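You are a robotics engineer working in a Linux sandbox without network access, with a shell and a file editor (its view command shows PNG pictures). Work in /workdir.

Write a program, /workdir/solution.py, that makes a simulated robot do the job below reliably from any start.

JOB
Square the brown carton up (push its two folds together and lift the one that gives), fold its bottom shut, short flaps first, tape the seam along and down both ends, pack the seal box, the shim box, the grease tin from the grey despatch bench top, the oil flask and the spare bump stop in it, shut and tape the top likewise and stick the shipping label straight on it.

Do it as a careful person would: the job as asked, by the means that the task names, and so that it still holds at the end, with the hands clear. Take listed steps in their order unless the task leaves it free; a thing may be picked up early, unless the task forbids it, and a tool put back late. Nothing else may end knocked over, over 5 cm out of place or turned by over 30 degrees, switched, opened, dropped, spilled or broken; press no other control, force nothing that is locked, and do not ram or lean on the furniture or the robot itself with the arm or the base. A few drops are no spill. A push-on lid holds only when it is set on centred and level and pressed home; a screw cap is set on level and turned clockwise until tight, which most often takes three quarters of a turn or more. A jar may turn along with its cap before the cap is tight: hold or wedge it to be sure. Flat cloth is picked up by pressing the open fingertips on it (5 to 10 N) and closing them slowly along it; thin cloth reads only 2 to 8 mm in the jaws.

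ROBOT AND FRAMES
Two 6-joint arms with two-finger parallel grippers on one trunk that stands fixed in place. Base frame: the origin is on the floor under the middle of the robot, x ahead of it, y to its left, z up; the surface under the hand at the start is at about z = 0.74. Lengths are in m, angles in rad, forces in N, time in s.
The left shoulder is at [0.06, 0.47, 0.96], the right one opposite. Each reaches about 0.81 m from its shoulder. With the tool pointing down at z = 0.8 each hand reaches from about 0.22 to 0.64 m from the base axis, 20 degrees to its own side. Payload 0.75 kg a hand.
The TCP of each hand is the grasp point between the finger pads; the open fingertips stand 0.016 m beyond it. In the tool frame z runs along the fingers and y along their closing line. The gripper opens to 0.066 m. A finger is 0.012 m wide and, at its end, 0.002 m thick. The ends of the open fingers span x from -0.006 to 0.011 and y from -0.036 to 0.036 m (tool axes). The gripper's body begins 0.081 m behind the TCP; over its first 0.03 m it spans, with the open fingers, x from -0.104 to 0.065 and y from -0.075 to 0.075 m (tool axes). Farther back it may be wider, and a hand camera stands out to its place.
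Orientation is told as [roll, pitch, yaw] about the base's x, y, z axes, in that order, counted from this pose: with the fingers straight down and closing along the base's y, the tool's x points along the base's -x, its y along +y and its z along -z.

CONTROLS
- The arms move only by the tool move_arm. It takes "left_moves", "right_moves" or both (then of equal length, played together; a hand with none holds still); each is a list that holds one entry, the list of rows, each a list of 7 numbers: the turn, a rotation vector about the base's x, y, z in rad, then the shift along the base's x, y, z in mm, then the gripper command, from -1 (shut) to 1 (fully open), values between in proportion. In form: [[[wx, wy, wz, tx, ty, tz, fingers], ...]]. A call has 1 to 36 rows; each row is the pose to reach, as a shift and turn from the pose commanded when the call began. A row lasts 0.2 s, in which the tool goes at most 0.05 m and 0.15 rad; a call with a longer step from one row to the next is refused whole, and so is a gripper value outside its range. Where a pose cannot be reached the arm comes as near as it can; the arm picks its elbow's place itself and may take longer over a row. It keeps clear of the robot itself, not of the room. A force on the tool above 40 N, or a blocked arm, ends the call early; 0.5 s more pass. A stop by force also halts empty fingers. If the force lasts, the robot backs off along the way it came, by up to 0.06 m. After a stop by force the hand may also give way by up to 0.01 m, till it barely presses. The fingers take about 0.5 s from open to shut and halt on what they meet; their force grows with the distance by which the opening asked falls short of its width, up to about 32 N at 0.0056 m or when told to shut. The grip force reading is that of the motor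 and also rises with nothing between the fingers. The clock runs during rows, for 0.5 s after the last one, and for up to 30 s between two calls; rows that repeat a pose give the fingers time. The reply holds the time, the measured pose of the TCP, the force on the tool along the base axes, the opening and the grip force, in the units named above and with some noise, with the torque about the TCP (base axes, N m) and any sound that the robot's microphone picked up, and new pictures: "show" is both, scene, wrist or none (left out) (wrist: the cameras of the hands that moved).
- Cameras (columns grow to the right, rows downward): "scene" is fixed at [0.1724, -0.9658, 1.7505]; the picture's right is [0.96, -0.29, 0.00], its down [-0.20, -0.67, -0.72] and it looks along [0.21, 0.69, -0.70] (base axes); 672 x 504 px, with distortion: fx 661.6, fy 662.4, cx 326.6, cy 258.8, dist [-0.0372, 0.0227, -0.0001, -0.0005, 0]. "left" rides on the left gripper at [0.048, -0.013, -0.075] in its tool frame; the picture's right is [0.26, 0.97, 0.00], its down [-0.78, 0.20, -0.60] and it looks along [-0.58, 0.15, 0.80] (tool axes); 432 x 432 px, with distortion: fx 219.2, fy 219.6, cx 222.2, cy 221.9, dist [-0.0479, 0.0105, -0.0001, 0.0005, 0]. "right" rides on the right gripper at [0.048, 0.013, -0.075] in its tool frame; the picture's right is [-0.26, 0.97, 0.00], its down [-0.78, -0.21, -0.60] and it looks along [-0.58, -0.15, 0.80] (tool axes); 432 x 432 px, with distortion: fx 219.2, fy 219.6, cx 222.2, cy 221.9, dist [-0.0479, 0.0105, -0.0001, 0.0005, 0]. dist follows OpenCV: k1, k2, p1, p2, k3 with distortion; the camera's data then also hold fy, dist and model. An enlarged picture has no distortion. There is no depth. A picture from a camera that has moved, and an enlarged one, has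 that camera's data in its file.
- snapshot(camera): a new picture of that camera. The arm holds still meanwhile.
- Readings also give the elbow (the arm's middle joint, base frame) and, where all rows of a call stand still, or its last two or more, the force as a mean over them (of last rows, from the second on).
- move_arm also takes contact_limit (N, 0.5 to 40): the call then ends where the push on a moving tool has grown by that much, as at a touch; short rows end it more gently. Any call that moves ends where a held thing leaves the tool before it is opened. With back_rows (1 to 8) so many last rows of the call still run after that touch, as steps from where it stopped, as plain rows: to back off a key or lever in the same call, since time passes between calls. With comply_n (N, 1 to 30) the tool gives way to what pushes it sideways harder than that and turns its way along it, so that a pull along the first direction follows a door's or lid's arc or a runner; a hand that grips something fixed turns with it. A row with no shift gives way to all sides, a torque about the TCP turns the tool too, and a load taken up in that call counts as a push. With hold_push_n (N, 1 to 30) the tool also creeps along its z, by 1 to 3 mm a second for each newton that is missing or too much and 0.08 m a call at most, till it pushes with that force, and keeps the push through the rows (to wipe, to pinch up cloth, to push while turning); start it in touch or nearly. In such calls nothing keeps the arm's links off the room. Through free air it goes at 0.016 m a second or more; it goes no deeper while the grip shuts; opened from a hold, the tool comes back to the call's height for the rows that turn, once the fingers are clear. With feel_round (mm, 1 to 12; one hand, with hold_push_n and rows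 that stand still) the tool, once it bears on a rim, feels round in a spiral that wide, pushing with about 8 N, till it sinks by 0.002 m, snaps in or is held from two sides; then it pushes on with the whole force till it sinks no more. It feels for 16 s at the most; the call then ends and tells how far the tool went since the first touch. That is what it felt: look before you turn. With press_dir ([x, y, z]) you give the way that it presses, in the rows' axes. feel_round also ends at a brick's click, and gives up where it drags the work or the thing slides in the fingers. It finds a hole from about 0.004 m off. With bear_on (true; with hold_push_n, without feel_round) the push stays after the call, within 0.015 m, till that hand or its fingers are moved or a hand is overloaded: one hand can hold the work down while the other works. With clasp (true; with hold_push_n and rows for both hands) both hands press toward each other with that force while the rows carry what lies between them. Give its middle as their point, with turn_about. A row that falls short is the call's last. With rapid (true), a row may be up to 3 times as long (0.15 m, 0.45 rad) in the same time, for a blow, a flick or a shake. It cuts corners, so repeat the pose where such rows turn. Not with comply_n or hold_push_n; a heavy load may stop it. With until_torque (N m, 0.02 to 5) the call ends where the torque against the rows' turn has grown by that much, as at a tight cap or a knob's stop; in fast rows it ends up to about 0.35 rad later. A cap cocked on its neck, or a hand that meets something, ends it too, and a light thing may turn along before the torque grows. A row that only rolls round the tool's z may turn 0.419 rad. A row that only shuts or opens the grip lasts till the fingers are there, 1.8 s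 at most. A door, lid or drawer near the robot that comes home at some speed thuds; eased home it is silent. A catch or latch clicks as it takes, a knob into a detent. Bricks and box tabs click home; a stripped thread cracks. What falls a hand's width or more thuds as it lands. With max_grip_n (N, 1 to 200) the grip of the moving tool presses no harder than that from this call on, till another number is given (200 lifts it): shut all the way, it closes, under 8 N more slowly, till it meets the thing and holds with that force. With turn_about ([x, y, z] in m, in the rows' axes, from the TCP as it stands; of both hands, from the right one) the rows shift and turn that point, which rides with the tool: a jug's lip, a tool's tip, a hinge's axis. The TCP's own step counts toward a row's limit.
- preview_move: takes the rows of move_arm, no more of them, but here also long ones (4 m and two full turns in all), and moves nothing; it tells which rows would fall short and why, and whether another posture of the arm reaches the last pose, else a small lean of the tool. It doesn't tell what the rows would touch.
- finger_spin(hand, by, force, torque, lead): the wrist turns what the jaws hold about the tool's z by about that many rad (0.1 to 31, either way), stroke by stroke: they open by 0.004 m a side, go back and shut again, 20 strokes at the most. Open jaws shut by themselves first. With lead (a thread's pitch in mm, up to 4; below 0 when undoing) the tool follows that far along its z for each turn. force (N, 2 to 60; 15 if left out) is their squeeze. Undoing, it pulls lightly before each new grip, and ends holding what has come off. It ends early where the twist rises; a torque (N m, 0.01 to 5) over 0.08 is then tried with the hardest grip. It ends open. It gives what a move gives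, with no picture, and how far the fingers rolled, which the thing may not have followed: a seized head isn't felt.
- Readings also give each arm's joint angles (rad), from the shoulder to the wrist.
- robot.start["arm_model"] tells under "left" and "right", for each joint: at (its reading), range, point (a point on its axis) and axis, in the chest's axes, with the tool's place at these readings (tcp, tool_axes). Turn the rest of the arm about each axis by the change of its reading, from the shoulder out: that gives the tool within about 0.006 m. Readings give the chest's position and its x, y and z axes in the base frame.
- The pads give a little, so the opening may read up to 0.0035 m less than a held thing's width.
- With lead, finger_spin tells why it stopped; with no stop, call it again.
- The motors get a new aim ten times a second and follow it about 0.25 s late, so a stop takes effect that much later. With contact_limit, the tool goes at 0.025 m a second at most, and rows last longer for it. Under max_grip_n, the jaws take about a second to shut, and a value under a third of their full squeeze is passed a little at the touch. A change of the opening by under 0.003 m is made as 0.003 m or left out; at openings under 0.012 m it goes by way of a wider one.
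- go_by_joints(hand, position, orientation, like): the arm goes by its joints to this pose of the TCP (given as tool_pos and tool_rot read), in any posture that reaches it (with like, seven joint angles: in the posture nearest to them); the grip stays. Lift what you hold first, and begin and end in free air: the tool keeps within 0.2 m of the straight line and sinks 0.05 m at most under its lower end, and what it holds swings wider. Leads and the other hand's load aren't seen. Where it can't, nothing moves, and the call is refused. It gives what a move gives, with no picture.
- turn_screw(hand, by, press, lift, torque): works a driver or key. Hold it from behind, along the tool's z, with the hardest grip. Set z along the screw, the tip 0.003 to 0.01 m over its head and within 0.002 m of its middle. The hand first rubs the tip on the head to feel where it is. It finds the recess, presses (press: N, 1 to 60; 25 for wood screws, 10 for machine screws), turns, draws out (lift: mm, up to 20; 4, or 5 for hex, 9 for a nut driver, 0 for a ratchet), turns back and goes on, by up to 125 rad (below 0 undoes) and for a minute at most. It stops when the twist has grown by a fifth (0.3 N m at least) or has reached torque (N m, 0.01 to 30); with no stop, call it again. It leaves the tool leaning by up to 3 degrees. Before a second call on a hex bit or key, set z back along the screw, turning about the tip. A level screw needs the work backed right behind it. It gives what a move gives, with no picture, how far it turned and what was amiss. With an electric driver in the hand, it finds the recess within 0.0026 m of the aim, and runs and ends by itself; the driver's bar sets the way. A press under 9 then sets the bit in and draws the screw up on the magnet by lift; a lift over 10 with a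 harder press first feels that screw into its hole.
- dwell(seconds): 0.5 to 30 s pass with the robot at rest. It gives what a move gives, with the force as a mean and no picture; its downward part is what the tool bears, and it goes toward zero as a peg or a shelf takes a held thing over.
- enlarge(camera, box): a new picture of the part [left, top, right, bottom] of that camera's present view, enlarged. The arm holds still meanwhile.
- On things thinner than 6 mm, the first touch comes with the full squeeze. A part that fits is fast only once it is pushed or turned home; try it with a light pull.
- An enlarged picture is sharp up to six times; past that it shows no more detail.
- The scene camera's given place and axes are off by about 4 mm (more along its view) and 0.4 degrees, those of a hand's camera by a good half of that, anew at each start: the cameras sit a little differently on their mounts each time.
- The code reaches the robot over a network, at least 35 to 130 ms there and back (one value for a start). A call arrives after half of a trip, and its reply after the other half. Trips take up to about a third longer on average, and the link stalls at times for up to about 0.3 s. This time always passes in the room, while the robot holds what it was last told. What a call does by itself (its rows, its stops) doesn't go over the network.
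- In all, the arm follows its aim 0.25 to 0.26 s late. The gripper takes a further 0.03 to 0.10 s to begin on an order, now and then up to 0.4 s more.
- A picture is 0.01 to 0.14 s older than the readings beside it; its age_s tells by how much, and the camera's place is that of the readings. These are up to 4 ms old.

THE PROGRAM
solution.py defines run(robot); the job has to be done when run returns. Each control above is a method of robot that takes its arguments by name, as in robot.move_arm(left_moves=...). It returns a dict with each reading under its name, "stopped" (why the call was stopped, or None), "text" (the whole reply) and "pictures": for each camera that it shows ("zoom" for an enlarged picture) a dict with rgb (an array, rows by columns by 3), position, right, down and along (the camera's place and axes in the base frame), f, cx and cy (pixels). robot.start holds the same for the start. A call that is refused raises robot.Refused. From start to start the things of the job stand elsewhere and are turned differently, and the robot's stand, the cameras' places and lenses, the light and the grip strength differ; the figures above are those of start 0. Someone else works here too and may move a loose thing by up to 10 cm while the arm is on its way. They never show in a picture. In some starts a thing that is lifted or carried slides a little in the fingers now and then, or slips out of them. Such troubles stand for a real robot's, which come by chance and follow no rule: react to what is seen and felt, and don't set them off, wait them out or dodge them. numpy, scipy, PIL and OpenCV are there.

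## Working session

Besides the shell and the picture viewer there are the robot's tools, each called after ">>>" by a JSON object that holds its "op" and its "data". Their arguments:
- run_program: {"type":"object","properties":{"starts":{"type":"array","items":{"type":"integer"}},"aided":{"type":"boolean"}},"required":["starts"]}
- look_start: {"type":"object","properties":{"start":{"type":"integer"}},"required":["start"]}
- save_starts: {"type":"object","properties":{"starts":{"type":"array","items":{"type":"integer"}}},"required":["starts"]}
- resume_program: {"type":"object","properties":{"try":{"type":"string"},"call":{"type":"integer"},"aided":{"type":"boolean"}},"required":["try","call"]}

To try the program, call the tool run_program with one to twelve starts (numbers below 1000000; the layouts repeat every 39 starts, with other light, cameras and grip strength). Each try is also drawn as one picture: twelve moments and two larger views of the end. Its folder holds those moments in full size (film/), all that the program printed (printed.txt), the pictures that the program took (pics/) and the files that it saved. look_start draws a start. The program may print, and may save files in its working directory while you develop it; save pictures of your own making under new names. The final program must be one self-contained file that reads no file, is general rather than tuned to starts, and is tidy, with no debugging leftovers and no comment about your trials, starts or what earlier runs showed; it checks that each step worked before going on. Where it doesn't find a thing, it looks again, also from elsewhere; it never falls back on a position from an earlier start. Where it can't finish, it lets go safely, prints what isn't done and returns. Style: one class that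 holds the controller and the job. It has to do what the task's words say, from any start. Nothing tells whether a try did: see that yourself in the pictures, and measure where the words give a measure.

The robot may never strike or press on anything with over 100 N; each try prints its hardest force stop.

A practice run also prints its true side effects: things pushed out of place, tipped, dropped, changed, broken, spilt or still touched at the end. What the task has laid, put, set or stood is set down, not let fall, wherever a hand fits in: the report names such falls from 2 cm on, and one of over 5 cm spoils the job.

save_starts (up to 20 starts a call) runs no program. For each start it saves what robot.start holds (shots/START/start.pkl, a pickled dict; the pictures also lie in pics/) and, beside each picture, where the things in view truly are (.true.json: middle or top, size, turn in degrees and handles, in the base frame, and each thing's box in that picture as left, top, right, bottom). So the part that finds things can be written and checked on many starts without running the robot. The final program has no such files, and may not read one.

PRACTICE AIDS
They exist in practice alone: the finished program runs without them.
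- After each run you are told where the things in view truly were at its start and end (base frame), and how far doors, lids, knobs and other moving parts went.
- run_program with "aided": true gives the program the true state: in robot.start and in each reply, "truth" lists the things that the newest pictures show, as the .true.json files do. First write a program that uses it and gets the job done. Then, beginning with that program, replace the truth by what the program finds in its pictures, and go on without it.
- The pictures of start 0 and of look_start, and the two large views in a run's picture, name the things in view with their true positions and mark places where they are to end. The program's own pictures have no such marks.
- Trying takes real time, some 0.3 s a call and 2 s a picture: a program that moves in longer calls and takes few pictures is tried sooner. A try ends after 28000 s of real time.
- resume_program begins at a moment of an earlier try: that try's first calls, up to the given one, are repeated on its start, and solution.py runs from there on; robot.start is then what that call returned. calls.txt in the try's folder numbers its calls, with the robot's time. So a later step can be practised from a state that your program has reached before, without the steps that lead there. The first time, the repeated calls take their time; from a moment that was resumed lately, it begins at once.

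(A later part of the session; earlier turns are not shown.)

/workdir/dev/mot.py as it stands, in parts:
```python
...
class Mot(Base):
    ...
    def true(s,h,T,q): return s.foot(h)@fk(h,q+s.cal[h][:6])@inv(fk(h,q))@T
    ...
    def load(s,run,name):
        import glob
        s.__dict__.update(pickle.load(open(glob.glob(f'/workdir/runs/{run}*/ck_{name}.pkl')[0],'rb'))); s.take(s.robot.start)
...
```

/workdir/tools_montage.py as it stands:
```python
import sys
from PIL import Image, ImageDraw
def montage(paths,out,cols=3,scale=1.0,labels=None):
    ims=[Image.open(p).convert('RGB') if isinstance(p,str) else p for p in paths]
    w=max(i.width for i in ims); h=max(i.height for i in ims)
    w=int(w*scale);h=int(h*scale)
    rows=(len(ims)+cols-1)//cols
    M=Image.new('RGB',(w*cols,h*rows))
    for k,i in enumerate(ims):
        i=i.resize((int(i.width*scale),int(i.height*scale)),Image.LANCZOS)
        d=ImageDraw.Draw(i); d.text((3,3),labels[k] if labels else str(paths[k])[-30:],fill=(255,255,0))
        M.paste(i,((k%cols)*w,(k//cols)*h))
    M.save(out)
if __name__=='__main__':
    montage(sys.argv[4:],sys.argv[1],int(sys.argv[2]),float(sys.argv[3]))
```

View /workdir/tmp/m1.png

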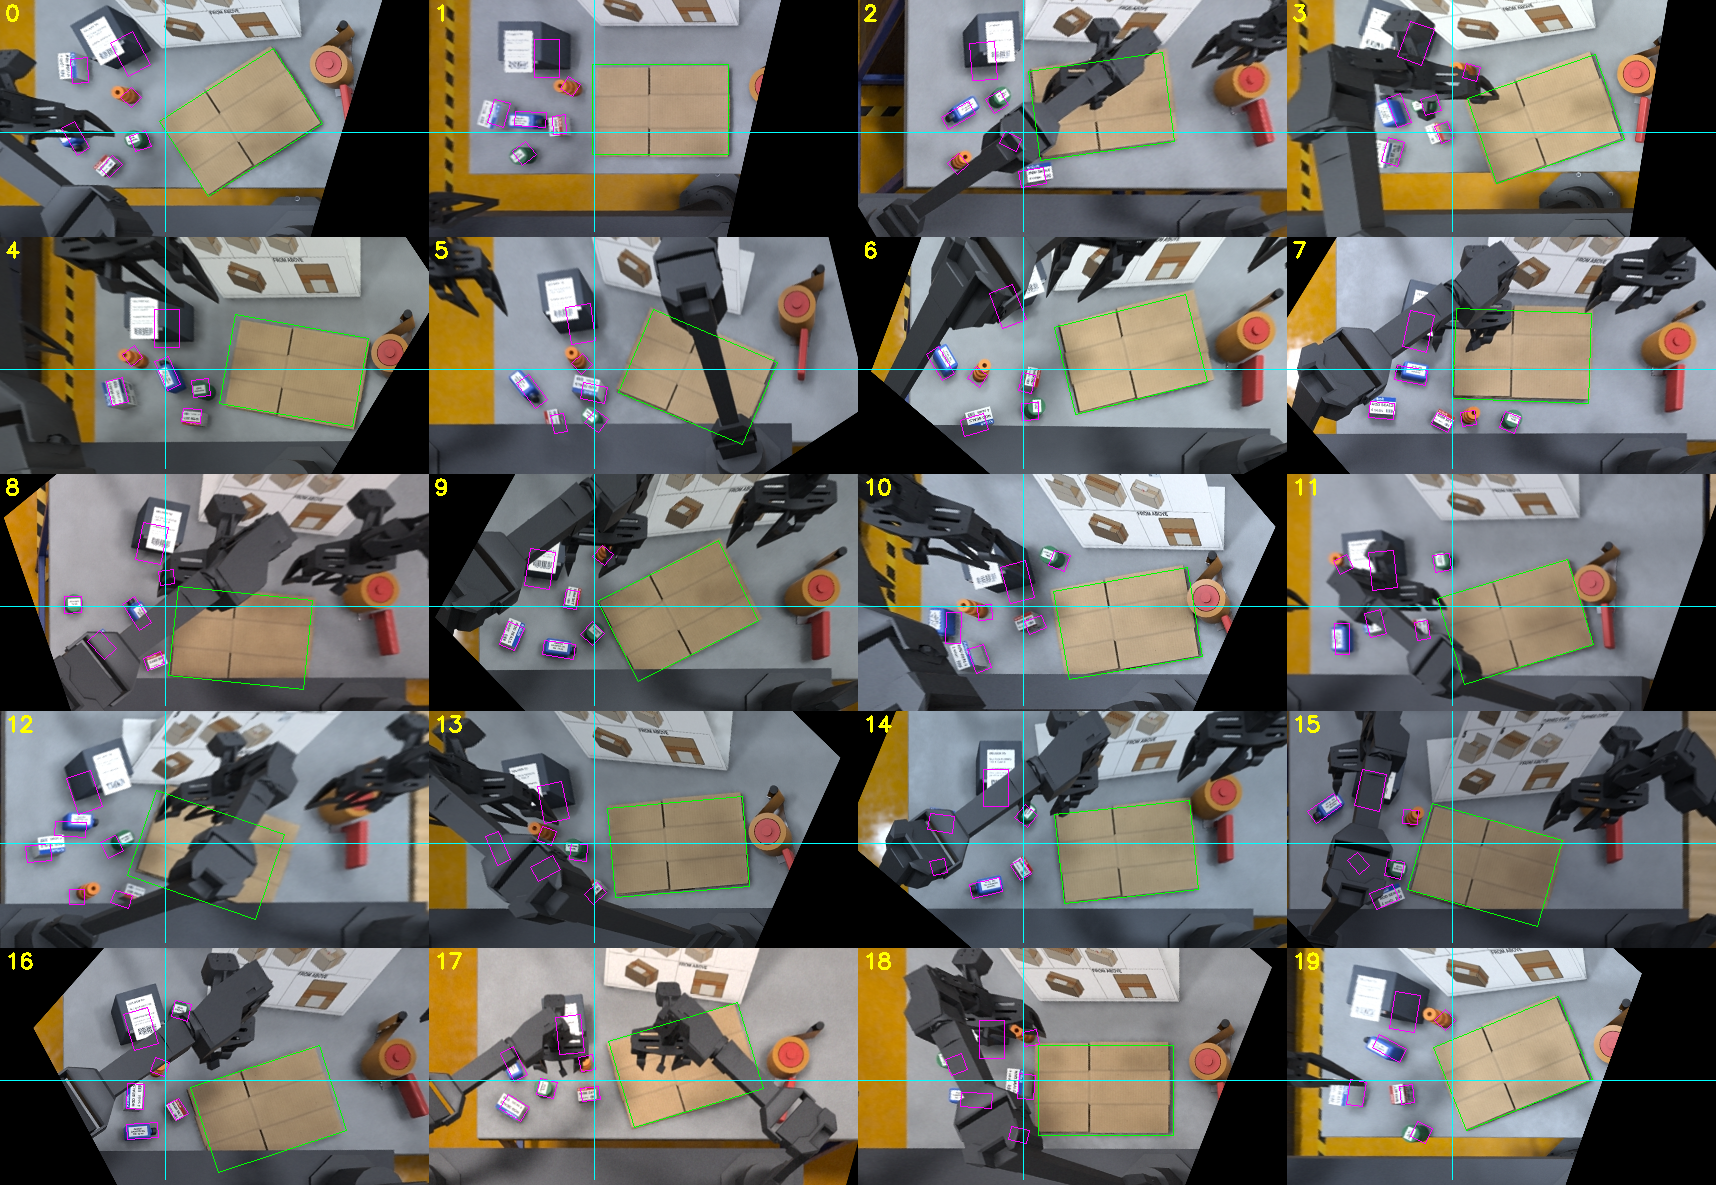

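View /workdir/tmp/m2.png

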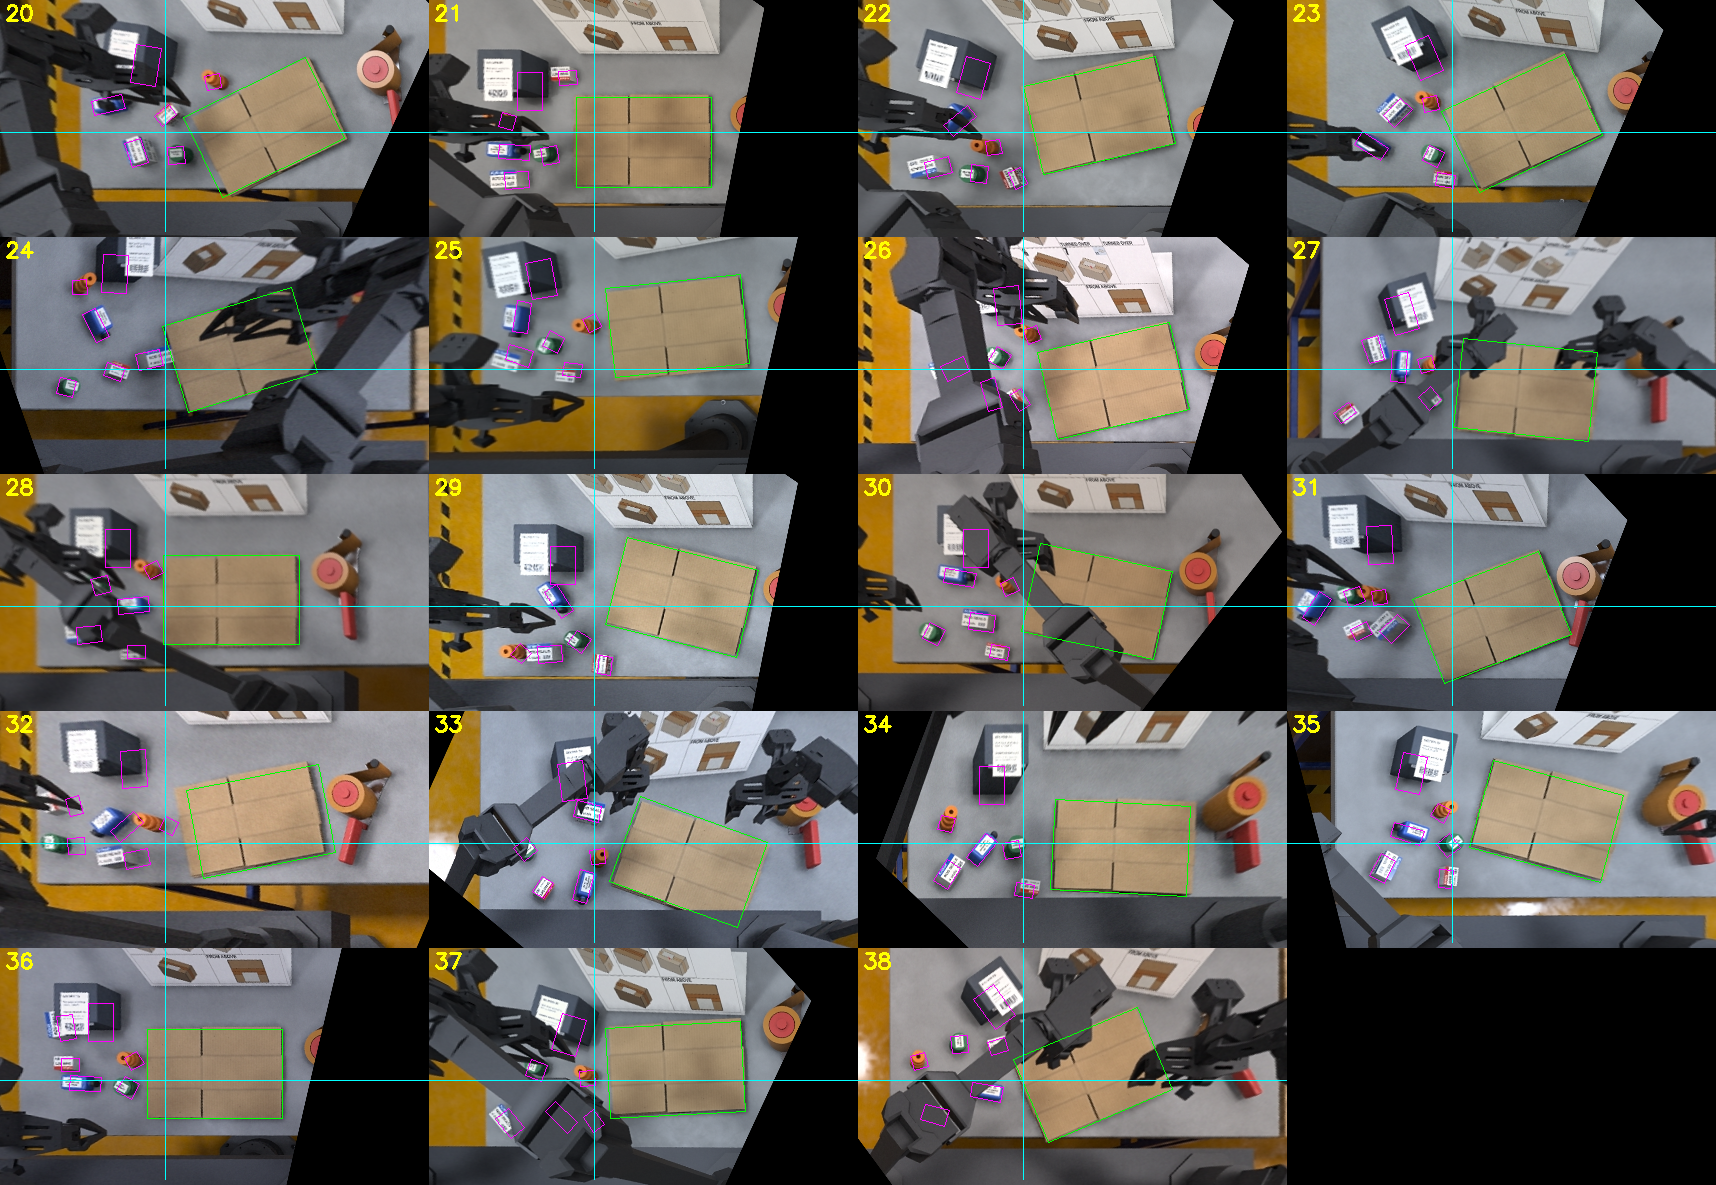

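```bash
cd /workdir; cut -c1-200 runs/030*/log.txt | head -62; echo; cut -c1-200 runs/034*/log.txt | head -30
```

```text
[3 7] down L [0.371 0.078 0.756] e[ 1. -2. -0.] F[-5  6  4] o0.0661 R [ 0.371 -0.382  0.76 ] e[ 1. -1.  1.] F[-3  0  4] o0.0661
[4 9] push L [0.375 0.066 0.755] e[5. 8. 0.] F[-9 16  8] o0.0661 R [ 0.376 -0.37   0.759] e[  6. -13.   0.] F[  5 -11  -6] o0.0661
[5 9]  C [ 0.37  -0.151  0.747] x [-0.01 -1.    0.  ] z [-1.    0.01  0.  ] th2 b[? ? ? 0] t[0 -0 0 0]
[6 10] L [0.378 0.069 0.756] e[ 8. 10.  0.] F[ 6  0 -4] o0.0661 R [ 0.376 -0.365  0.772] e[  6. -15.  -1.] F[  5 -10  -8] o0.0661
[7 10] 6 C [ 0.375 -0.147  0.752] x [-0.01 -1.    0.02] z [-1.    0.01  0.  ] th4 b[? ? ? 0] t[0 -0 0 0]
[8 11] L [0.38  0.071 0.756] e[10. 11.  1.] F[ 5  2 -2] o0.0661 R [ 0.377 -0.36   0.79 ] e[  7. -17.  -1.] F[  5 -11  -8] o0.0661
[9 11] 12 C [ 0.376 -0.144  0.761] x [-0.01 -1.   -0.  ] z [-1.    0.01  0.  ] th12 b[? ? ? 0] t[0 -0 0 0]
[10 13] L [0.38  0.072 0.756] e[10. 12.  0.] F[ 4  2 -3] o0.0661 R [ 0.378 -0.353  0.814] e[  8. -16.   1.] F[  6 -10  -5] o0.0661
[11 13] 20 C [ 0.376 -0.14   0.774] x [-0.02 -1.    0.  ] z [-1.    0.02  0.  ] th20 b[? ? ? 0] t[0 -0 0 0]
[12 14] L [0.381 0.072 0.756] e[11. 13.  0.] F[ 4  2 -4] o0.0661 R [ 0.377 -0.339  0.843] e[  7. -15.   2.] F[-1 -9 -2] o0.0661
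[13 14] 30 C [ 0.376 -0.133  0.788] x [-0.02 -1.   -0.  ] z [-1.    0.02  0.  ] th31 b[? ? 0 0] t[0 -0 0 0]
[14 16] L [0.38  0.071 0.756] e[10. 10.  1.] F[ 8 -2 -4] o0.0661 R [ 0.374 -0.314  0.877] e[ 4. -7.  1.] F[ 0 -4 -4] o0.0661
[15 16] 45 C [ 0.377 -0.122  0.807] x [-0.01 -1.   -0.01] z [-1.    0.01  0.  ] th47 b[? ? 0 0] t[0 -0 0 0]
[16 18] L [0.379 0.069 0.756] e[9. 6. 2.] F[4 1 0] o0.0661 R [ 0.375 -0.28   0.905] e[ 5. -5.  2.] F[ 0 -4 -2] o0.0661
[17 18] 60 C [ 0.376 -0.107  0.821] x [-0.01 -1.   -0.02] z [-1.    0.01 -0.  ] th63 b[? ? 0 0] t[0 -0 0 0]
[18 20] L [0.378 0.066 0.757] e[8. 3. 4.] F[ 3 -1 12] o0.0661 R [ 0.374 -0.238  0.923] e[ 4. -4.  3.] F[ 2 -2 -3] o0.0661
[19 20] 75 C [ 0.375 -0.088  0.831] x [-0.01 -1.   -0.04] z [-1.    0.01 -0.  ] th80 b[? -0 0 0] t[? -0 ? 0]
[22 24] released C [ 0.375 -0.147  0.773] x [-0.   -1.   -0.03] z [-1.  0.  0.] th20 b[0 ? ? 0] t[-0 ? ? 0]
[25 30] hooked L [0.374 0.071 0.758] e[4. 1. 4.] F[ 4 -1 -4] o0.0661 R [ 0.377 -0.314  0.808] e[ 5. -7.  1.] F[-7 -6  4] o0.0661
[26 30]  C [ 0.376 -0.144  0.775] x [ 0.   -1.   -0.04] z [-1. -0. -0.] th21 b[? -0 0 0] t[? -0 0 ?]
[27 34] L [0.377 0.075 0.758] e[7. 5. 3.] F[ 3  2 -3] o0.0661 R [ 0.381 -0.139  0.919] e[ 8.  2. 12.] F[-6 -7 10] o0.0661
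[28 34] 92 C [ 0.379 -0.049  0.832] x [ 0.01 -1.   -0.04] z [-1.   -0.01  0.  ] th102 b[? -0 ? 0] t[? -0 0 0]
[29 36] L [0.371 0.212 0.935] e[1. 0. 1.] F[ 1 -1 -6] o0.0661 R [ 0.38  -0.138  0.916] e[8. 3. 9.] F[-3 -3  6] o0.0661
[30 36] alone C [ 0.378 -0.048  0.828] x [ 0.01 -1.    0.  ] z [-1.   -0.01 -0.  ] th100 b[? -0 0 0] t[? -0 0 ?]
[31 40] L [0.372 0.212 0.937] e[ 2. -0.  2.] F[ 1 -1 -5] o0.0661 R [ 0.384 -0.031  0.875] e[12. -5. 22.] F[-14 -23  24] o0.0661
[32 40] 137 C [0.386 0.027 0.804] x [-0.02 -1.    0.  ] z [-1.    0.02 -0.  ] th135 b[0 -0 0 ?] t[? -0 -10 ?]
[35 44] free C [ 0.377 -0.055  0.827] x [-0.07 -1.   -0.  ] z [-1.    0.07  0.  ] th78 b[? -0 0 0] t[? -0 -1 ?]
[36 45] CK squared 36
[39 52] text ['stopped in row 3 (right hand): the force on the tool passed its limit at 45 N (the readings are from after the stop); the commanded pose is now the measured one']
[40 54] clasp L [0.373 0.09  0.856] e[ 4. -3.  3.] F[-3  7 -2] o0.0661 R [ 0.353 -0.193  0.878] e[3. 4. 1.] F[-4 -6  3] o0.0661
[41 58] L [0.424 0.081 0.923] e[10.  1.  9.] F[-5  8  4] o0.0661 R [ 0.4   -0.195  0.916] e[ 4. -1.  2.] F[-6 -6  3] o0.0661
[42 58] stood C [ 0.372 -0.053  0.9  ] x [-0.2  -0.98 -0.02] z [-0.01 -0.02  1.  ] th100 b[? -0 0 0] t[? -0 ? 3]
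[43 60] L [0.424 0.082 0.902] e[10.  2. 10.] F[-5  8  3] o0.0661 R [ 0.401 -0.195  0.895] e[ 5. -1.  3.] F[-7 -5  4] o0.0661
[44 60] down C [ 0.373 -0.053  0.88 ] x [-0.19 -0.98 -0.02] z [-0.01 -0.02  1.  ] th100 b[? -0 0 0] t[? -0 ? 3]
[45 61] L [0.418 0.101 0.903] e[ 2. -6. 11.] F[ 7 -5 -7] o0.0661 R [ 0.396 -0.216  0.896] e[2. 5. 3.] F[ 6  1 -8] o0.0661
[47 62] stood C [ 0.37  -0.054  0.876] x [-0.17 -0.99 -0.  ] z [-0. -0.  1.] th96 b[1 -0 0 0] t[? ? ? 3]
[48 64] CK stood 48
[52 74] clasp L [0.396 0.079 0.916] e[4. 2. 0.] F[-7  8  1] o0.0661 R [ 0.351 -0.186  0.914] e[ 3. -0. -2.] F[-7 -8  2] o0.0661
[53 76] L [ 0.234 -0.025  0.929] e[ -6. -13.  -1.] F[-5 13 -1] o0.0661 R [ 0.457 -0.177  0.93 ] e[ 7.  1. -0.] F[-10  -8  -1] o0.0661
[54 76] carried C [ 0.347 -0.098  0.876] x [ 0.78 -0.63  0.  ] z [-0.  0.  1.] th90 b[1 -0 0 0] t[? -0 ? 3]
[55 78] L [ 0.233 -0.027  0.911] e[ -7. -14.  -4.] F[-4  5  3] o0.0661 R [ 0.456 -0.177  0.913] e[ 6.  0. -1.] F[ 7 -2  4] o0.0661
[56 78] down C [ 0.347 -0.098  0.876] x [ 0.78 -0.62 -0.  ] z [-0. -0.  1.] th90 b[1 -0 ? 0] t[? -0 ? 3]
[57 79] L [ 0.224 -0.01   0.915] e[  6. -14.   0.] F[  2 -12  -3] o0.0661 R [ 0.465 -0.18   0.915] e[-6. 14.  0.] F[-14  -6  -2] o0.0661
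[59 81] carried C [ 0.345 -0.095  0.876] x [ 0.79 -0.61  0.  ] z [-0.  0.  1.] th89 b[1 -0 0 0] t[? -0 ? ?]
[60 82] CK placed 60
[63 91] L [ 0.264 -0.043  0.987] e[-10.  -3.   3.] F[-6  8  0] o0.0661 R [ 0.427 -0.16   0.986] e[ 12. -11.   2.] F[17  6  4] o0.0661
[64 91] short 45 C [ 0.346 -0.095  0.876] x [ 0.8 -0.6  0. ] z [-0.  0.  1.] th88 b[1 34 0 38] t[? -0 ? ?]
[65 93] L [ 0.284 -0.057  0.948] e[-7. -3.  5.] F[-1 -3  8] o0.0658 R [ 0.406 -0.141  0.946] e[ 8. -6.  3.] F[4 0 8] o0.0658
[66 93] short 90 C [ 0.345 -0.093  0.876] x [ 0.79 -0.61  0.  ] z [-0.  0.  1.] th88 b[1 85 0 81] t[? -0 ? ?]
[67 94] L [ 0.284 -0.056  0.924] e[-5. -4.  5.] F[ 0 -4  7] o0.0658 R [ 0.404 -0.139  0.923] e[ 4. -2.  4.] F[2 1 8] o0.0661
[68 94] short 115 C [ 0.346 -0.092  0.876] x [ 0.79 -0.61  0.  ] z [-0.  0.  1.] th88 b[1 111 0 107] t[? -0 ? ?]
[69 95] L [ 0.285 -0.047  0.908] e[ 4. -1.  8.] F[  6 -13   1] o0.0661 R [ 0.404 -0.137  0.901] e[-4.  7.  1.] F[0 2 6] o0.0661
[70 95] short 137 C [ 0.347 -0.092  0.876] x [ 0.79 -0.61  0.  ] z [-0. -0.  1.] th89 b[1 128 ? 125] t[? -0 ? 3]
[71 97] L [ 0.285 -0.045  0.905] e[ 6. -1.  8.] F[  6 -13   2] o0.0661 R [ 0.405 -0.139  0.897] e[-5.  7. -0.] F[-6 -3  4] o0.0661
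[72 97]  C [ 0.347 -0.092  0.876] x [ 0.79 -0.61 -0.  ] z [ 0. -0.  1.] th89 b[1 132 ? 128] t[? -0 ? 3]
[75 101] shorts C [ 0.347 -0.092  0.876] x [ 0.79 -0.61  0.  ] z [-0.  0.  1.] th89 b[1 73 0 70] t[? -0 ? ?]
[76 102] CK shorts 76
[79 110] L [ 0.366 -0.027  0.998] e[25. 16.  2.] F[-3 18 -1] o0.0661 R [ 0.344 -0.178  0.993] e[ 2. -5. -2.] F[ -9 -13  -1] o0.0658
[80 110] long 30 C [ 0.379 -0.088  0.876] x [ 0.88 -0.47 -0.  ] z [ 0. -0.  1.] th90 b[7 73 8 70] t[-0 ? ? ?]
[81 112] L [ 0.391 -0.023  0.996] e[65. 39. 16.] F[ 0 28  8] o0.0661 R [ 0.358 -0.168  0.967] e[  1. -15.  -7.] F[-18 -24   4] o0.0658
[82 112] long 60 C [ 0.399 -0.081  0.876] x [ 0.86 -0.52 -0.  ] z [ 0. -0.  1.] th90 b[7 73 8 71] t[-2 ? ? ?]
[83 113] text ['stopped in row 4 (left hand): the arm was blocked (hand on something outside); the commanded pose is now the measured one']

[86 123] L [ 0.363 -0.028  0.998] e[2. 1. 1.] F[-4 10 -1] o0.0661 R [ 0.311 -0.18   0.996] e[-0. -1. -0.] F[-7 -6 -3] o0.0000
[87 123] long 0 C [ 0.35  -0.087  0.876] x [ 0.82 -0.57  0.  ] z [-0.  0.  1.] th88 b[2 84 1 83] t[-1 -0 2 ?]
[88 125] L [ 0.363 -0.033  0.999] e[9. 5. 1.] F[-3 11  2] o0.0661 R [ 0.322 -0.172  0.996] e[ 3. -5. -0.] F[-8 -9 -2] o0.0000
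[89 125] long 10 C [ 0.352 -0.09   0.876] x [ 0.83 -0.57  0.  ] z [0. 0. 1.] th89 b[10 84 6 83] t[-1 -0 1 ?]
[90 126] L [ 0.365 -0.035  0.997] e[16. 10.  0.] F[3 1 6] o0.0661 R [ 0.328 -0.166  0.995] e[ 3. -7.  1.] F[-4 -9  2] o0.0000
[91 126] long 20 C [ 0.353 -0.089  0.876] x [ 0.83 -0.56  0.  ] z [0. 0. 1.] th89 b[15 84 11 83] t[-1 -0 2 ?]
[92 128] L [ 0.367 -0.038  0.997] e[22. 13.  2.] F[1 6 8] o0.0661 R [ 0.334 -0.16   0.991] e[ 3. -8.  2.] F[ -9 -12   3] o0.0000
[93 128] long 30 C [ 0.356 -0.088  0.876] x [ 0.82 -0.58  0.  ] z [-0.  0.  1.] th90 b[23 84 16 84] t[-1 -0 2 ?]
[94 129] L [ 0.366 -0.041  0.996] e[25. 15.  5.] F[1 6 9] o0.0661 R [ 0.339 -0.154  0.989] e[ 3. -8.  6.] F[ -9 -16   8] o0.0000
[95 129] long 40 C [ 0.358 -0.085  0.876] x [ 0.82 -0.58  0.  ] z [-0.  0.  1.] th90 b[28 84 26 84] t[-2 -0 2 ?]
[96 131] L [ 0.361 -0.047  0.994] e[23. 13.  8.] F[2 3 8] o0.0661 R [ 0.344 -0.147  0.98 ] e[ 4. -7.  4.] F[ -8 -10   3] o0.0000
[97 131] long 50 C [ 0.356 -0.089  0.876] x [ 0.82 -0.58  0.  ] z [-0.  0.  1.] th90 b[46 87 35 87] t[0 -0 -0 ?]
[98 132] L [ 0.357 -0.054  0.987] e[22. 11. 10.] F[-2 14  5] o0.0661 R [ 0.348 -0.142  0.972] e[ 4. -6.  5.] F[ -7 -10   4] o0.0000
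[99 132] long 60 C [ 0.356 -0.089  0.876] x [ 0.82 -0.58  0.  ] z [-0. -0.  1.] th89 b[57 88 47 88] t[1 ? -0 ?]
[100 134] L [ 0.352 -0.062  0.977] e[21.  8. 11.] F[ 1 11  5] o0.0661 R [ 0.35  -0.137  0.963] e[ 4. -5.  5.] F[-7 -9  4] o0.0000
[101 134] long 70 C [ 0.356 -0.089  0.876] x [ 0.82 -0.58  0.  ] z [-0.  0.  1.] th89 b[68 88 58 89] t[1 -0 -0 ?]
[102 135] L [ 0.334 -0.074  0.962] e[7. 0. 9.] F[-1  9  6] o0.0661 R [ 0.353 -0.134  0.955] e[ 5. -4.  6.] F[ 1 -2  8] o0.0000
[103 135] long 80 C [ 0.357 -0.088  0.876] x [ 0.82 -0.58  0.  ] z [-0.  0.  1.] th89 b[78 89 77 89] t[-0 -0 ? ?]
[104 136] L [ 0.328 -0.078  0.949] e[ 2. -2.  9.] F[-2  8  5] o0.0661 R [ 0.353 -0.133  0.947] e[ 6. -3.  6.] F[ 2 -1  9] o0.0000
[105 136] long 90 C [ 0.357 -0.088  0.876] x [ 0.82 -0.58  0.  ] z [-0.  0.  1.] th89 b[86 90 87 90] t[-0 -0 0 ?]
[106 138] L [ 0.327 -0.08   0.945] e[ 1. -4. 14.] F[-1  0 12] o0.0661 R [ 0.352 -0.132  0.944] e[ 4. -3.  4.] F[3 1 6] o0.0000
[107 138]  C [ 0.356 -0.088  0.876] x [ 0.82 -0.58  0.  ] z [-0.  0.  1.] th89 b[90 90 90 90] t[0 -0 0 ?]
[108 140] L [ 0.327 -0.081  0.945] e[ 1. -5. 14.] F[ 0  0 11] o0.0661 R [ 0.373 -0.179  1.068] e[-0. -0.  2.] F[ 1  1 -4] o0.0000
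[109 140] held C [ 0.356 -0.089  0.876] x [ 0.82 -0.58  0.  ] z [-0.  0.  1.] th89 b[90 90 90 90] t[1 -0 -0 ?]
[110 141] CK longs 110
```

```bash
cd /workdir; cat dev/cart.py tmp/cal3.py; sed -n 55,103p dev/base.py; cat dev/e2.py; ls runs; python3 -c "
import pickle,numpy as np; np.set_printoptions(precision=4,suppress=True,linewidth=200); print(pickle.load(open('dev/cal.pkl','rb')))"
```

```text
from base import *
from scipy.ndimage import map_coordinates
G=dict(L=0.24,W=0.17,H=0.101,t=0.0035,hs=0.047,hl=0.051,fs=0.086,fl=0.085,gs=0.004,gl=0.004)
WALLS=('front','right','back','left')
def panels(T,theta=np.pi/2,flaps=np.zeros(8),g=G):
    """12 panels: walls, bottom flaps, top flaps (front,right,back,left). carton frame: origin middle of the front wall's inner face"""
    L,W,t=g['L'],g['W'],g['t']; e=np.array([np.cos(theta),0,np.sin(theta)])
    c=[-X*L/2,X*L/2,X*L/2+e*W,-X*L/2+e*W]; C=np.zeros((12,3)); A=np.zeros((12,3,3)); Hf=np.zeros((12,3))
    for i in range(4):
        a,b=c[i],c[(i+1)%4]; ln=W if i%2 else L; u=(b-a)/ln; n=np.array([u[2],0,-u[0]]); o=(a+b)/2
        h,f,gap=(g['hs'],g['fs'],g['gs']) if i%2 else (g['hl'],g['fl'],g['gl'])
        C[i]=o+n*t/2; A[i]=[u,Y,n]; Hf[i]=[ln/2,h,t/2]
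        for k,sg in ((4+i,-1),(8+i,1)):
            ph=flaps[k-4]; d=sg*Y*np.cos(ph)-n*np.sin(ph); m=n*np.cos(ph)+sg*Y*np.sin(ph)
            C[k]=o+sg*h*Y+d*f/2+m*t/2; A[k]=[u,d,m]; Hf[k]=[ln/2-gap,f/2,t/2]
    return app(T,C),A@T[:3,:3].T,Hf
def hit(o,d,B):
    C,A,Hf=B; oo=np.einsum('kij,kj->ki',A,o-C); dd=np.einsum('kij,nj->nki',A,d); dd=np.where(np.abs(dd)<1e-9,1e-9,dd)
    t0=(-np.sign(dd)*Hf-oo)/dd; t1=(np.sign(dd)*Hf-oo)/dd; a=t0.max(2); ok=(a<t1.min(2))&(a>0)
    a=np.where(ok,a,np.inf); k=a.argmin(1); dist=a.min(1); return dist,np.where(np.isfinite(dist),k,-1)
def samples(B,eye,step=0.008):
    C,A,Hf=B; K=[];U=[];N=[]
    for k in range(len(C)):
        w=np.sign(A[k,2]@(eye-C[k]))
        for ax in (0,1):
            n=max(2,int(2*Hf[k,1-ax]/step)); v=(np.arange(n)+.5)/n*2-1
            for sg in(-1,1):
                u=np.zeros((n,3)); u[:,ax]=sg; u[:,1-ax]=v; u[:,2]=w; U.append(u); K+= [k]*n; N+=[ax]*n
    return np.array(K),np.concatenate(U),np.array(N)
def pts(B,K,U): return B[0][K]+np.einsum('ni,nij->nj',U*B[2][K],B[1][K])
def brown(rgb):
    f=rgb.astype(np.float32); return f[...,0]-f[...,2]
def draw(p,T,B,col=(0,255,0),sc=2,img=None):
    im=cv2.resize(p['rgb'],None,fx=sc,fy=sc,interpolation=cv2.INTER_CUBIC) if img is None else img
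    K,U,N=samples(B,T[:3,3],0.003); P=pts(B,K,U); d=P-T[:3,3]; r=np.linalg.norm(d,axis=1)
    dist,_=hit(T[:3,3],d/r[:,None],B); ok=(dist>r-0.002)&(d@T[:3,2]>0.01)
    for u in np.round((project(p,T,P[ok])+.5)*sc-.5).astype(int):
        if 0<=u[0]<im.shape[1] and 0<=u[1]<im.shape[0]: im[u[1],u[0]]=col
    return im
def save(path,ims,cols=3):
    h=max(i.shape[0] for i in ims); w=max(i.shape[1] for i in ims); rows=-(-len(ims)//cols); M=np.zeros((h*rows,w*cols,3),np.uint8)
    for k,i in enumerate(ims): M[k//cols*h:k//cols*h+i.shape[0],k%cols*w:k%cols*w+i.shape[1]]=i
    cv2.imwrite(path,M[...,::-1])
def measure(p,T,B,R):
    eye=T[:3,3]; K,U,N=samples(B,eye); P=pts(B,K,U); i=np.arange(len(K))
    out=B[1][K,N]*U[i,N][:,None]; tan=B[1][K,1-N]
    u=project(p,T,P); t=project(p,T,P+tan*1e-3)-u; n=np.c_[t[:,1],-t[:,0]]; n/=np.linalg.norm(n,axis=1)[:,None]+1e-9
    n*=np.sign(((project(p,T,P+out*1e-3)-u)*n).sum(1))[:,None]
    d=P-eye; r=np.linalg.norm(d,axis=1); dist,_=hit(eye,d/r[:,None],B)
    H,W=p['rgb'].shape[:2]
    ok=(dist>r-0.002)&(d@T[:3,2]>0.02)&(u[:,0]>3)&(u[:,1]>3)&(u[:,0]<W-4)&(u[:,1]<H-4)
    for off in (1,3,6): ok&=hit(eye,rays(p,T,u+n*(off+2.)),B)[1]<0
    K,U,u,n=K[ok],U[ok],u[ok],n[ok]
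    if 'br' not in p: p['br']=cv2.GaussianBlur(brown(p['rgb']),(0,0),0.8); p['v']=p['rgb'].max(2).astype(np.float32)
    s=np.arange(-R-3,R+3.01,0.5); Q=u[:,None]+n[:,None]*s[None,:,None]; co=[Q[...,1],Q[...,0]]
    b=map_coordinates(p['br'],co,order=1,mode='nearest'); v=map_coordinates(p['v'],co,order=1,mode='nearest')
    g=b[:,4:-8]-b[:,8:-4]; g=np.where((v[:,12:]>55)&(b[:,:-12]>20)&(b[:,12:]<b[:,:-12]*0.5),g,0); j=np.clip(g.argmax(1),1,g.shape[1]-2); i=np.arange(len(K))
    a,c,e=g[i,j-1],g[i,j],g[i,j+1]; ok=(c>10)&(a>0)&(e>0)&(c>=a)&(c>=e)
    off=s[6:-6][j]+0.25*(a-e)/np.minimum(a-2*c+e,-1e-6)
    return K[ok],U[ok],(u+n*off[:,None])[ok],n[ok]
exec(open('/workdir/tmp/cal2.py').read().split('for run in')[0])
CAL={}
for run in ('006_start21','006_start0'):
  O=pickle.load(open(f'/workdir/tmp/cal_{run}.pkl','rb')); c={}
  for h in SIDE:
    V=[o for o in O if o['h']==h]; B=panels(V[0]['TC'],D(2))
    def cams(x): return [shift(turn(true_tool(h,o['q'],o['tool'],x[:6]),x[6:9],shoulder(h)),x[9:12])@inv(o['tool'])@o['T0']@pose(x[15:18],rot(x[12:15])) for o in V]
    def res(x): return np.concatenate([((project(o['p'],T,pts(B,o['K'],o['U']))-o['u'])*o['n']).sum(1) for o,T in zip(V,cams(x))]+[x[:6]/.1,x[6:9]/.005,x[9:12]/.01,x[12:15]/.002,x[15:]/.0003])
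    c[h]=least_squares(res,np.zeros(18),loss='cauchy',f_scale=.5).x
  CAL[int(run.split('start')[1])]=c
pickle.dump(CAL,open('/workdir/dev/cal.pkl','wb'))
def to_pose(pos,rpy): return pose(pos,rz(rpy[2])@ry(rpy[1])@rx(rpy[0])@R0)
def to_rpy(T): return Rotation.from_matrix(T[:3,:3]@R0).as_euler('xyz')
def cam_pose(p):
    U,_,V=np.linalg.svd(np.array([p['right'],p['down'],p['along']],float).T); return pose(p['position'],U@V)
def project(p,T,P):
    q=(np.asarray(P,float)-T[:3,3])@T[:3,:3]; z=np.maximum(q[...,2],1e-3); x,y=q[...,0]/z,q[...,1]/z
    if 'dist' in p:
        k=p['dist']; r2=np.minimum(x*x+y*y,3.); s=1+k[0]*r2+k[1]*r2*r2
        x,y=x*s+2*k[2]*x*y+k[3]*(r2+2*x*x),y*s+k[2]*(r2+2*y*y)+2*k[3]*x*y
    return np.stack([p['f']*x+p['cx'],p.get('fy',p['f'])*y+p['cy']],-1)
def rays(p,T,uv):
    uv=np.asarray(uv,float); x0=(uv[...,0]-p['cx'])/p['f']; y0=(uv[...,1]-p['cy'])/p.get('fy',p['f']); x,y=x0,y0
    if 'dist' in p:
        k=p['dist']
        for _ in range(6):
            r2=x*x+y*y; s=1+k[0]*r2+k[1]*r2*r2
            x,y=(x0-2*k[2]*x*y-k[3]*(r2+2*x*x))/s,(y0-k[2]*(r2+2*y*y)-2*k[3]*x*y)/s
    return np.stack([x,y,np.ones_like(x)],-1)@T[:3,:3].T
def on_plane(p,T,uv,z):
    d=rays(p,T,uv); return T[:3,3]+d*((z-T[2,3])/d[...,2])[...,None]

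class Base:
    def __init__(s,robot):
        s.robot=robot; s.n=0; s.log=[]; s.r=dict(robot.start); s.truth={}
        s.take(robot.start)
        s.cmd={h:s.read(h) for h in SIDE} if 'left_tool_pos' in robot.start else {}
        s.grip={h:1. for h in SIDE}; s.out=open('log.txt','w'); s.views=[]
    def p(s,*a): print(f'[{s.n} {s.r.get("time_s")}]',*a,file=s.out,flush=True)
    def take(s,r):
        s.r.update({k:v for k,v in r.items() if k!='pictures'})
        for t in r.get('truth',[]) or []: s.truth[t['name'].replace('brown carton ','').replace('brown ','')]=t
    def call(s,name,**k):
        r=getattr(s.robot,name)(**k); s.n+=1; s.take(r)
        if r.get('stopped'): s.p('STOPPED',name,r['stopped'])
        ex=[l for l in r['text'].split('\n') if not l.startswith(('time_s','left_','right_','chest','left joints','right joints','taken')) and name!='enlarge']
        if ex: s.p('text',ex)
        return r
    def read(s,h): return to_pose(s.r[h+'_tool_pos'],s.r[h+'_tool_rot'])
    def q(s,h): return np.delete(s.r[h+'_joint angles'],2)
    def snap(s,cam,box=None):
        r=s.call('enlarge',camera=cam,box=[int(b) for b in box]) if box is not None else s.call('snapshot',camera=cam)
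        p=dict(next(iter(r['pictures'].values()))); p['cam']=cam; p['n']=s.n
        p['q']={h:s.q(h) for h in SIDE}; p['tool']={h:s.read(h) for h in SIDE}; p['open']={h:s.r[h+'_opening'] for h in SIDE}
        p['truth']={t['name']:t for t in r.get('truth',[]) or []}; p['force']={h:s.r[h+'_force'] for h in SIDE}
        s.views.append(p); return p
    def joints(s,h,T,like=None):
        k={} if like is None else {'like':[float(v) for v in np.insert(like,2,0)]}
        r=s.call('go_by_joints',hand=h,position=[float(v) for v in T[:3,3]],orientation=[float(v) for v in to_rpy(T)],**k); s.cmd[h]=T; return r
    def save(s): pickle.dump(s.views,open('views.pkl','wb'))
from mot import *
def run(robot):
    s=Mot(robot); s.begin(21); h='right'
    G=pose([0.399,-0.498,0.769],rz(D(5)))
    for eye,tg,back,r in [([0,0,.3],[0,0,0],-X,.17),([.12,.0,.2],[.11,0,0],-X,.07),([-0.08,0,.2],[-.08,0,0],-X,.09),([.06,.16,.14],[.12,0,0],Y,.06),([.06,-.18,.14],[.12,0,0],-Y,.06),([-.06,-.18,.14],[-.06,0,0],-Y,.1),([-.06,.18,.14],[-.06,0,0],Y,.1)]:
        T=s.view(h,app(G,eye),app(G,tg),back)
        s.go(h,shift(T,Z*0.05)); s.move(right=T,hold=2); s.st(); s.zoom(h,app(G,tg),r); s.move(right=shift(T,Z*0.05))
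    s.p(s.truth['red tape gun']); s.save()
002_start1
004_start0
005_start0
006_start0
006_start21
007_start21
008_start21
009_start21
010_start21
011_start21
012_start21
013_start21
014_start21
015_start21
016_start21
017_start21
018_start21
019_start21
020_start21
021_start21
021_start4
022_start21
023_start21
024_start21
025_start21
026_start21
027_start21
028_start21
028_start5
029_start21
030_start21
031_start21
032_start21
033_start21
034_start21
035_start21
036_start21
037_start21
038_start21
039_start21
040_start21
041_start21
042_start21
043_start21
044_start21
045_start21
046_start21
047_start21
{21: {'left': array([ 0.0085, -0.0041,  0.0017, -0.0411,  0.0381, -0.0049,  0.0071,  0.0053, -0.    ,  0.0084, -0.0057,  0.0019,  0.0002, -0.0007, -0.0004,  0.0022, -0.0013,  0.0032]), 'right': array([ 0.0056, -0.007 ,  0.0031, -0.0183, -0.0178,  0.0018, -0.0044,  0.0055,  0.    , -0.002 ,  0.0008,  0.0008, -0.0048,  0.0071,  0.    , -0.0032, -0.002 ,  0.0043])}, 0: {'left': array([-0.0115,  0.0026, -0.0178,  0.0471, -0.0695,  0.0296,  0.0025,  0.012 ,  0.    , -0.0148,  0.0051,  0.001 , -0.0021, -0.0001, -0.0003,  0.0004,  0.0021, -0.0022]), 'right': array([ 0.0005, -0.0112,  0.0106,  0.0034,  0.0302, -0.0229, -0.0009,  0.0079,  0.    ,  0.0095, -0.    ,  0.0013, -0.0033,  0.0034,  0.0002, -0.0018, -0.0006,  0.0034])}}
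```

```bash
cd /workdir; cat dev/e1.py; python3 - <<'E'
import sys; sys.path.insert(0,'.')
from tools_montage import montage
import json
fs=[]
for k in range(39):
    d=json.load(open(f'shots/{k}/pics/000_left.true.json')); n=sum(t['name'] in('seal box','shim box','grease tin','oil flask','spare bump stop') for t in d['things'])
    if n>=4: fs.append(f'shots/{k}/pics/000_left.png')
print(len(fs)); montage(fs[:12],'tmp/m1.png',4,1.,[f.split('/')[1] for f in fs[:12]])
import pickle
p=pickle.load(open('shots/3/start.pkl','rb'))['pictures']['left']; print({k:v for k,v in p.items() if k!='rgb'})
E
cat runs/046*/pics/240_zoom.json runs/045*/pics/231_zoom.json runs/045*/pics/230_left.json
```

```text
from base import *
def look_pose(h,cam,target,roll,mount):
    a=unit(target-cam); ref=unit(np.r_[(cam-shoulder(h))[:2],0])
    best=None
    want=unit(mount[:3,2]*np.cos(D(15))-mount[:3,1]*np.sin(D(15)))   # target a bit above the picture's middle
    A=frame(want,x=X); B=frame(a,x=rz(roll)@(-ref)-Z*0.5)
    R=B@A.T
    return pose(cam-R@mount[:3,3],R)
def run(robot):
    s=Base(robot); rng=np.random.default_rng(1)
    c=s.truth['carton'] if 'carton' in s.truth else s.truth['inside']
    yaw=D(c['yaw']); mid=np.array(c['centre'])+rz(yaw)@[0.08,0,0.01]
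    for h in SIDE: s.p(h,fk(h,s.q(h))-s.read(h))
    mount={h:inv(s.read(h))@cam_pose(robot.start['pictures'][h]) for h in SIDE}
    s.snap('scene')
    home={h:pose([0.3,-0.45*SIDE[h],1.08],R0) for h in SIDE}
    for h in SIDE: s.joints(h,home[h])
    s.snap('scene')
    for h in ('right','left'):
        k=0
        while k<22:
            cam=mid+np.r_[rng.uniform(-0.25,0.05),rng.uniform(-0.3,0.3),rng.uniform(0.26,0.42)]
            T=look_pose(h,cam,mid+np.r_[rng.uniform(-.04,.04,2),0],rng.uniform(-1.2,1.2),mount[h])
            q,m=ik(h,T)
            if m<0.15 or T[2,3]<0.93 or T[0,3]>0.5 or abs(q[4])<0.25 or abs(q[3])>1.7: continue
            try: s.joints(h,T,q)
            except robot.Refused as e: s.p('refused',e); continue
            s.call('dwell',seconds=0.5)
            s.snap(h); k+=1
            s.p(h,q,s.q(h),(s.read(h)-T)[:3,3]*1000,(fk(h,s.q(h))-s.read(h))[:3,3]*1000)
        s.joints(h,home[h],ik(h,home[h])[0])
    s.save()
39
{'position': array([0.236 , 0.0452, 1.1509]), 'right': array([-0.2512,  0.9677,  0.0174]), 'down': array([0.7821, 0.1924, 0.5928]), 'along': array([ 0.5703,  0.1625, -0.8051]), 'f': 219.2, 'cx': 222.2, 'cy': 221.9, 'fy': 219.6, 'dist': array([-0.0479,  0.0105, -0.0001,  0.0005,  0.    ]), 'model': 'radial', 'age_s': 0.024}
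{"position": [0.2506, -0.687, 1.5247], "right": [0.9821, -0.1883, 0.0], "down": [-0.1363, -0.7112, -0.6896], "along": [0.1298, 0.6773, -0.7242], "f": 2654.6, "cx": 139.8, "cy": 636.6, "age_s": 0.099}{"position": [0.3544, 0.1966, 0.9158], "right": [-0.0252, 0.9979, -0.0586], "down": [0.6053, 0.0619, 0.7936], "along": [0.7956, -0.0155, -0.6057], "f": 420.7, "cx": 220.6, "cy": 219.6, "age_s": 0.084}{"position": [0.3544, 0.1966, 0.9158], "right": [-0.0252, 0.9979, -0.0586], "down": [0.6053, 0.062, 0.7936], "along": [0.7956, -0.0155, -0.6057], "f": 219.2, "cx": 222.2, "cy": 221.9, "fy": 219.6, "dist": [-0.0479, 0.0105, -0.0001, 0.0005, 0], "model": "radial", "age_s": 0.091}
```

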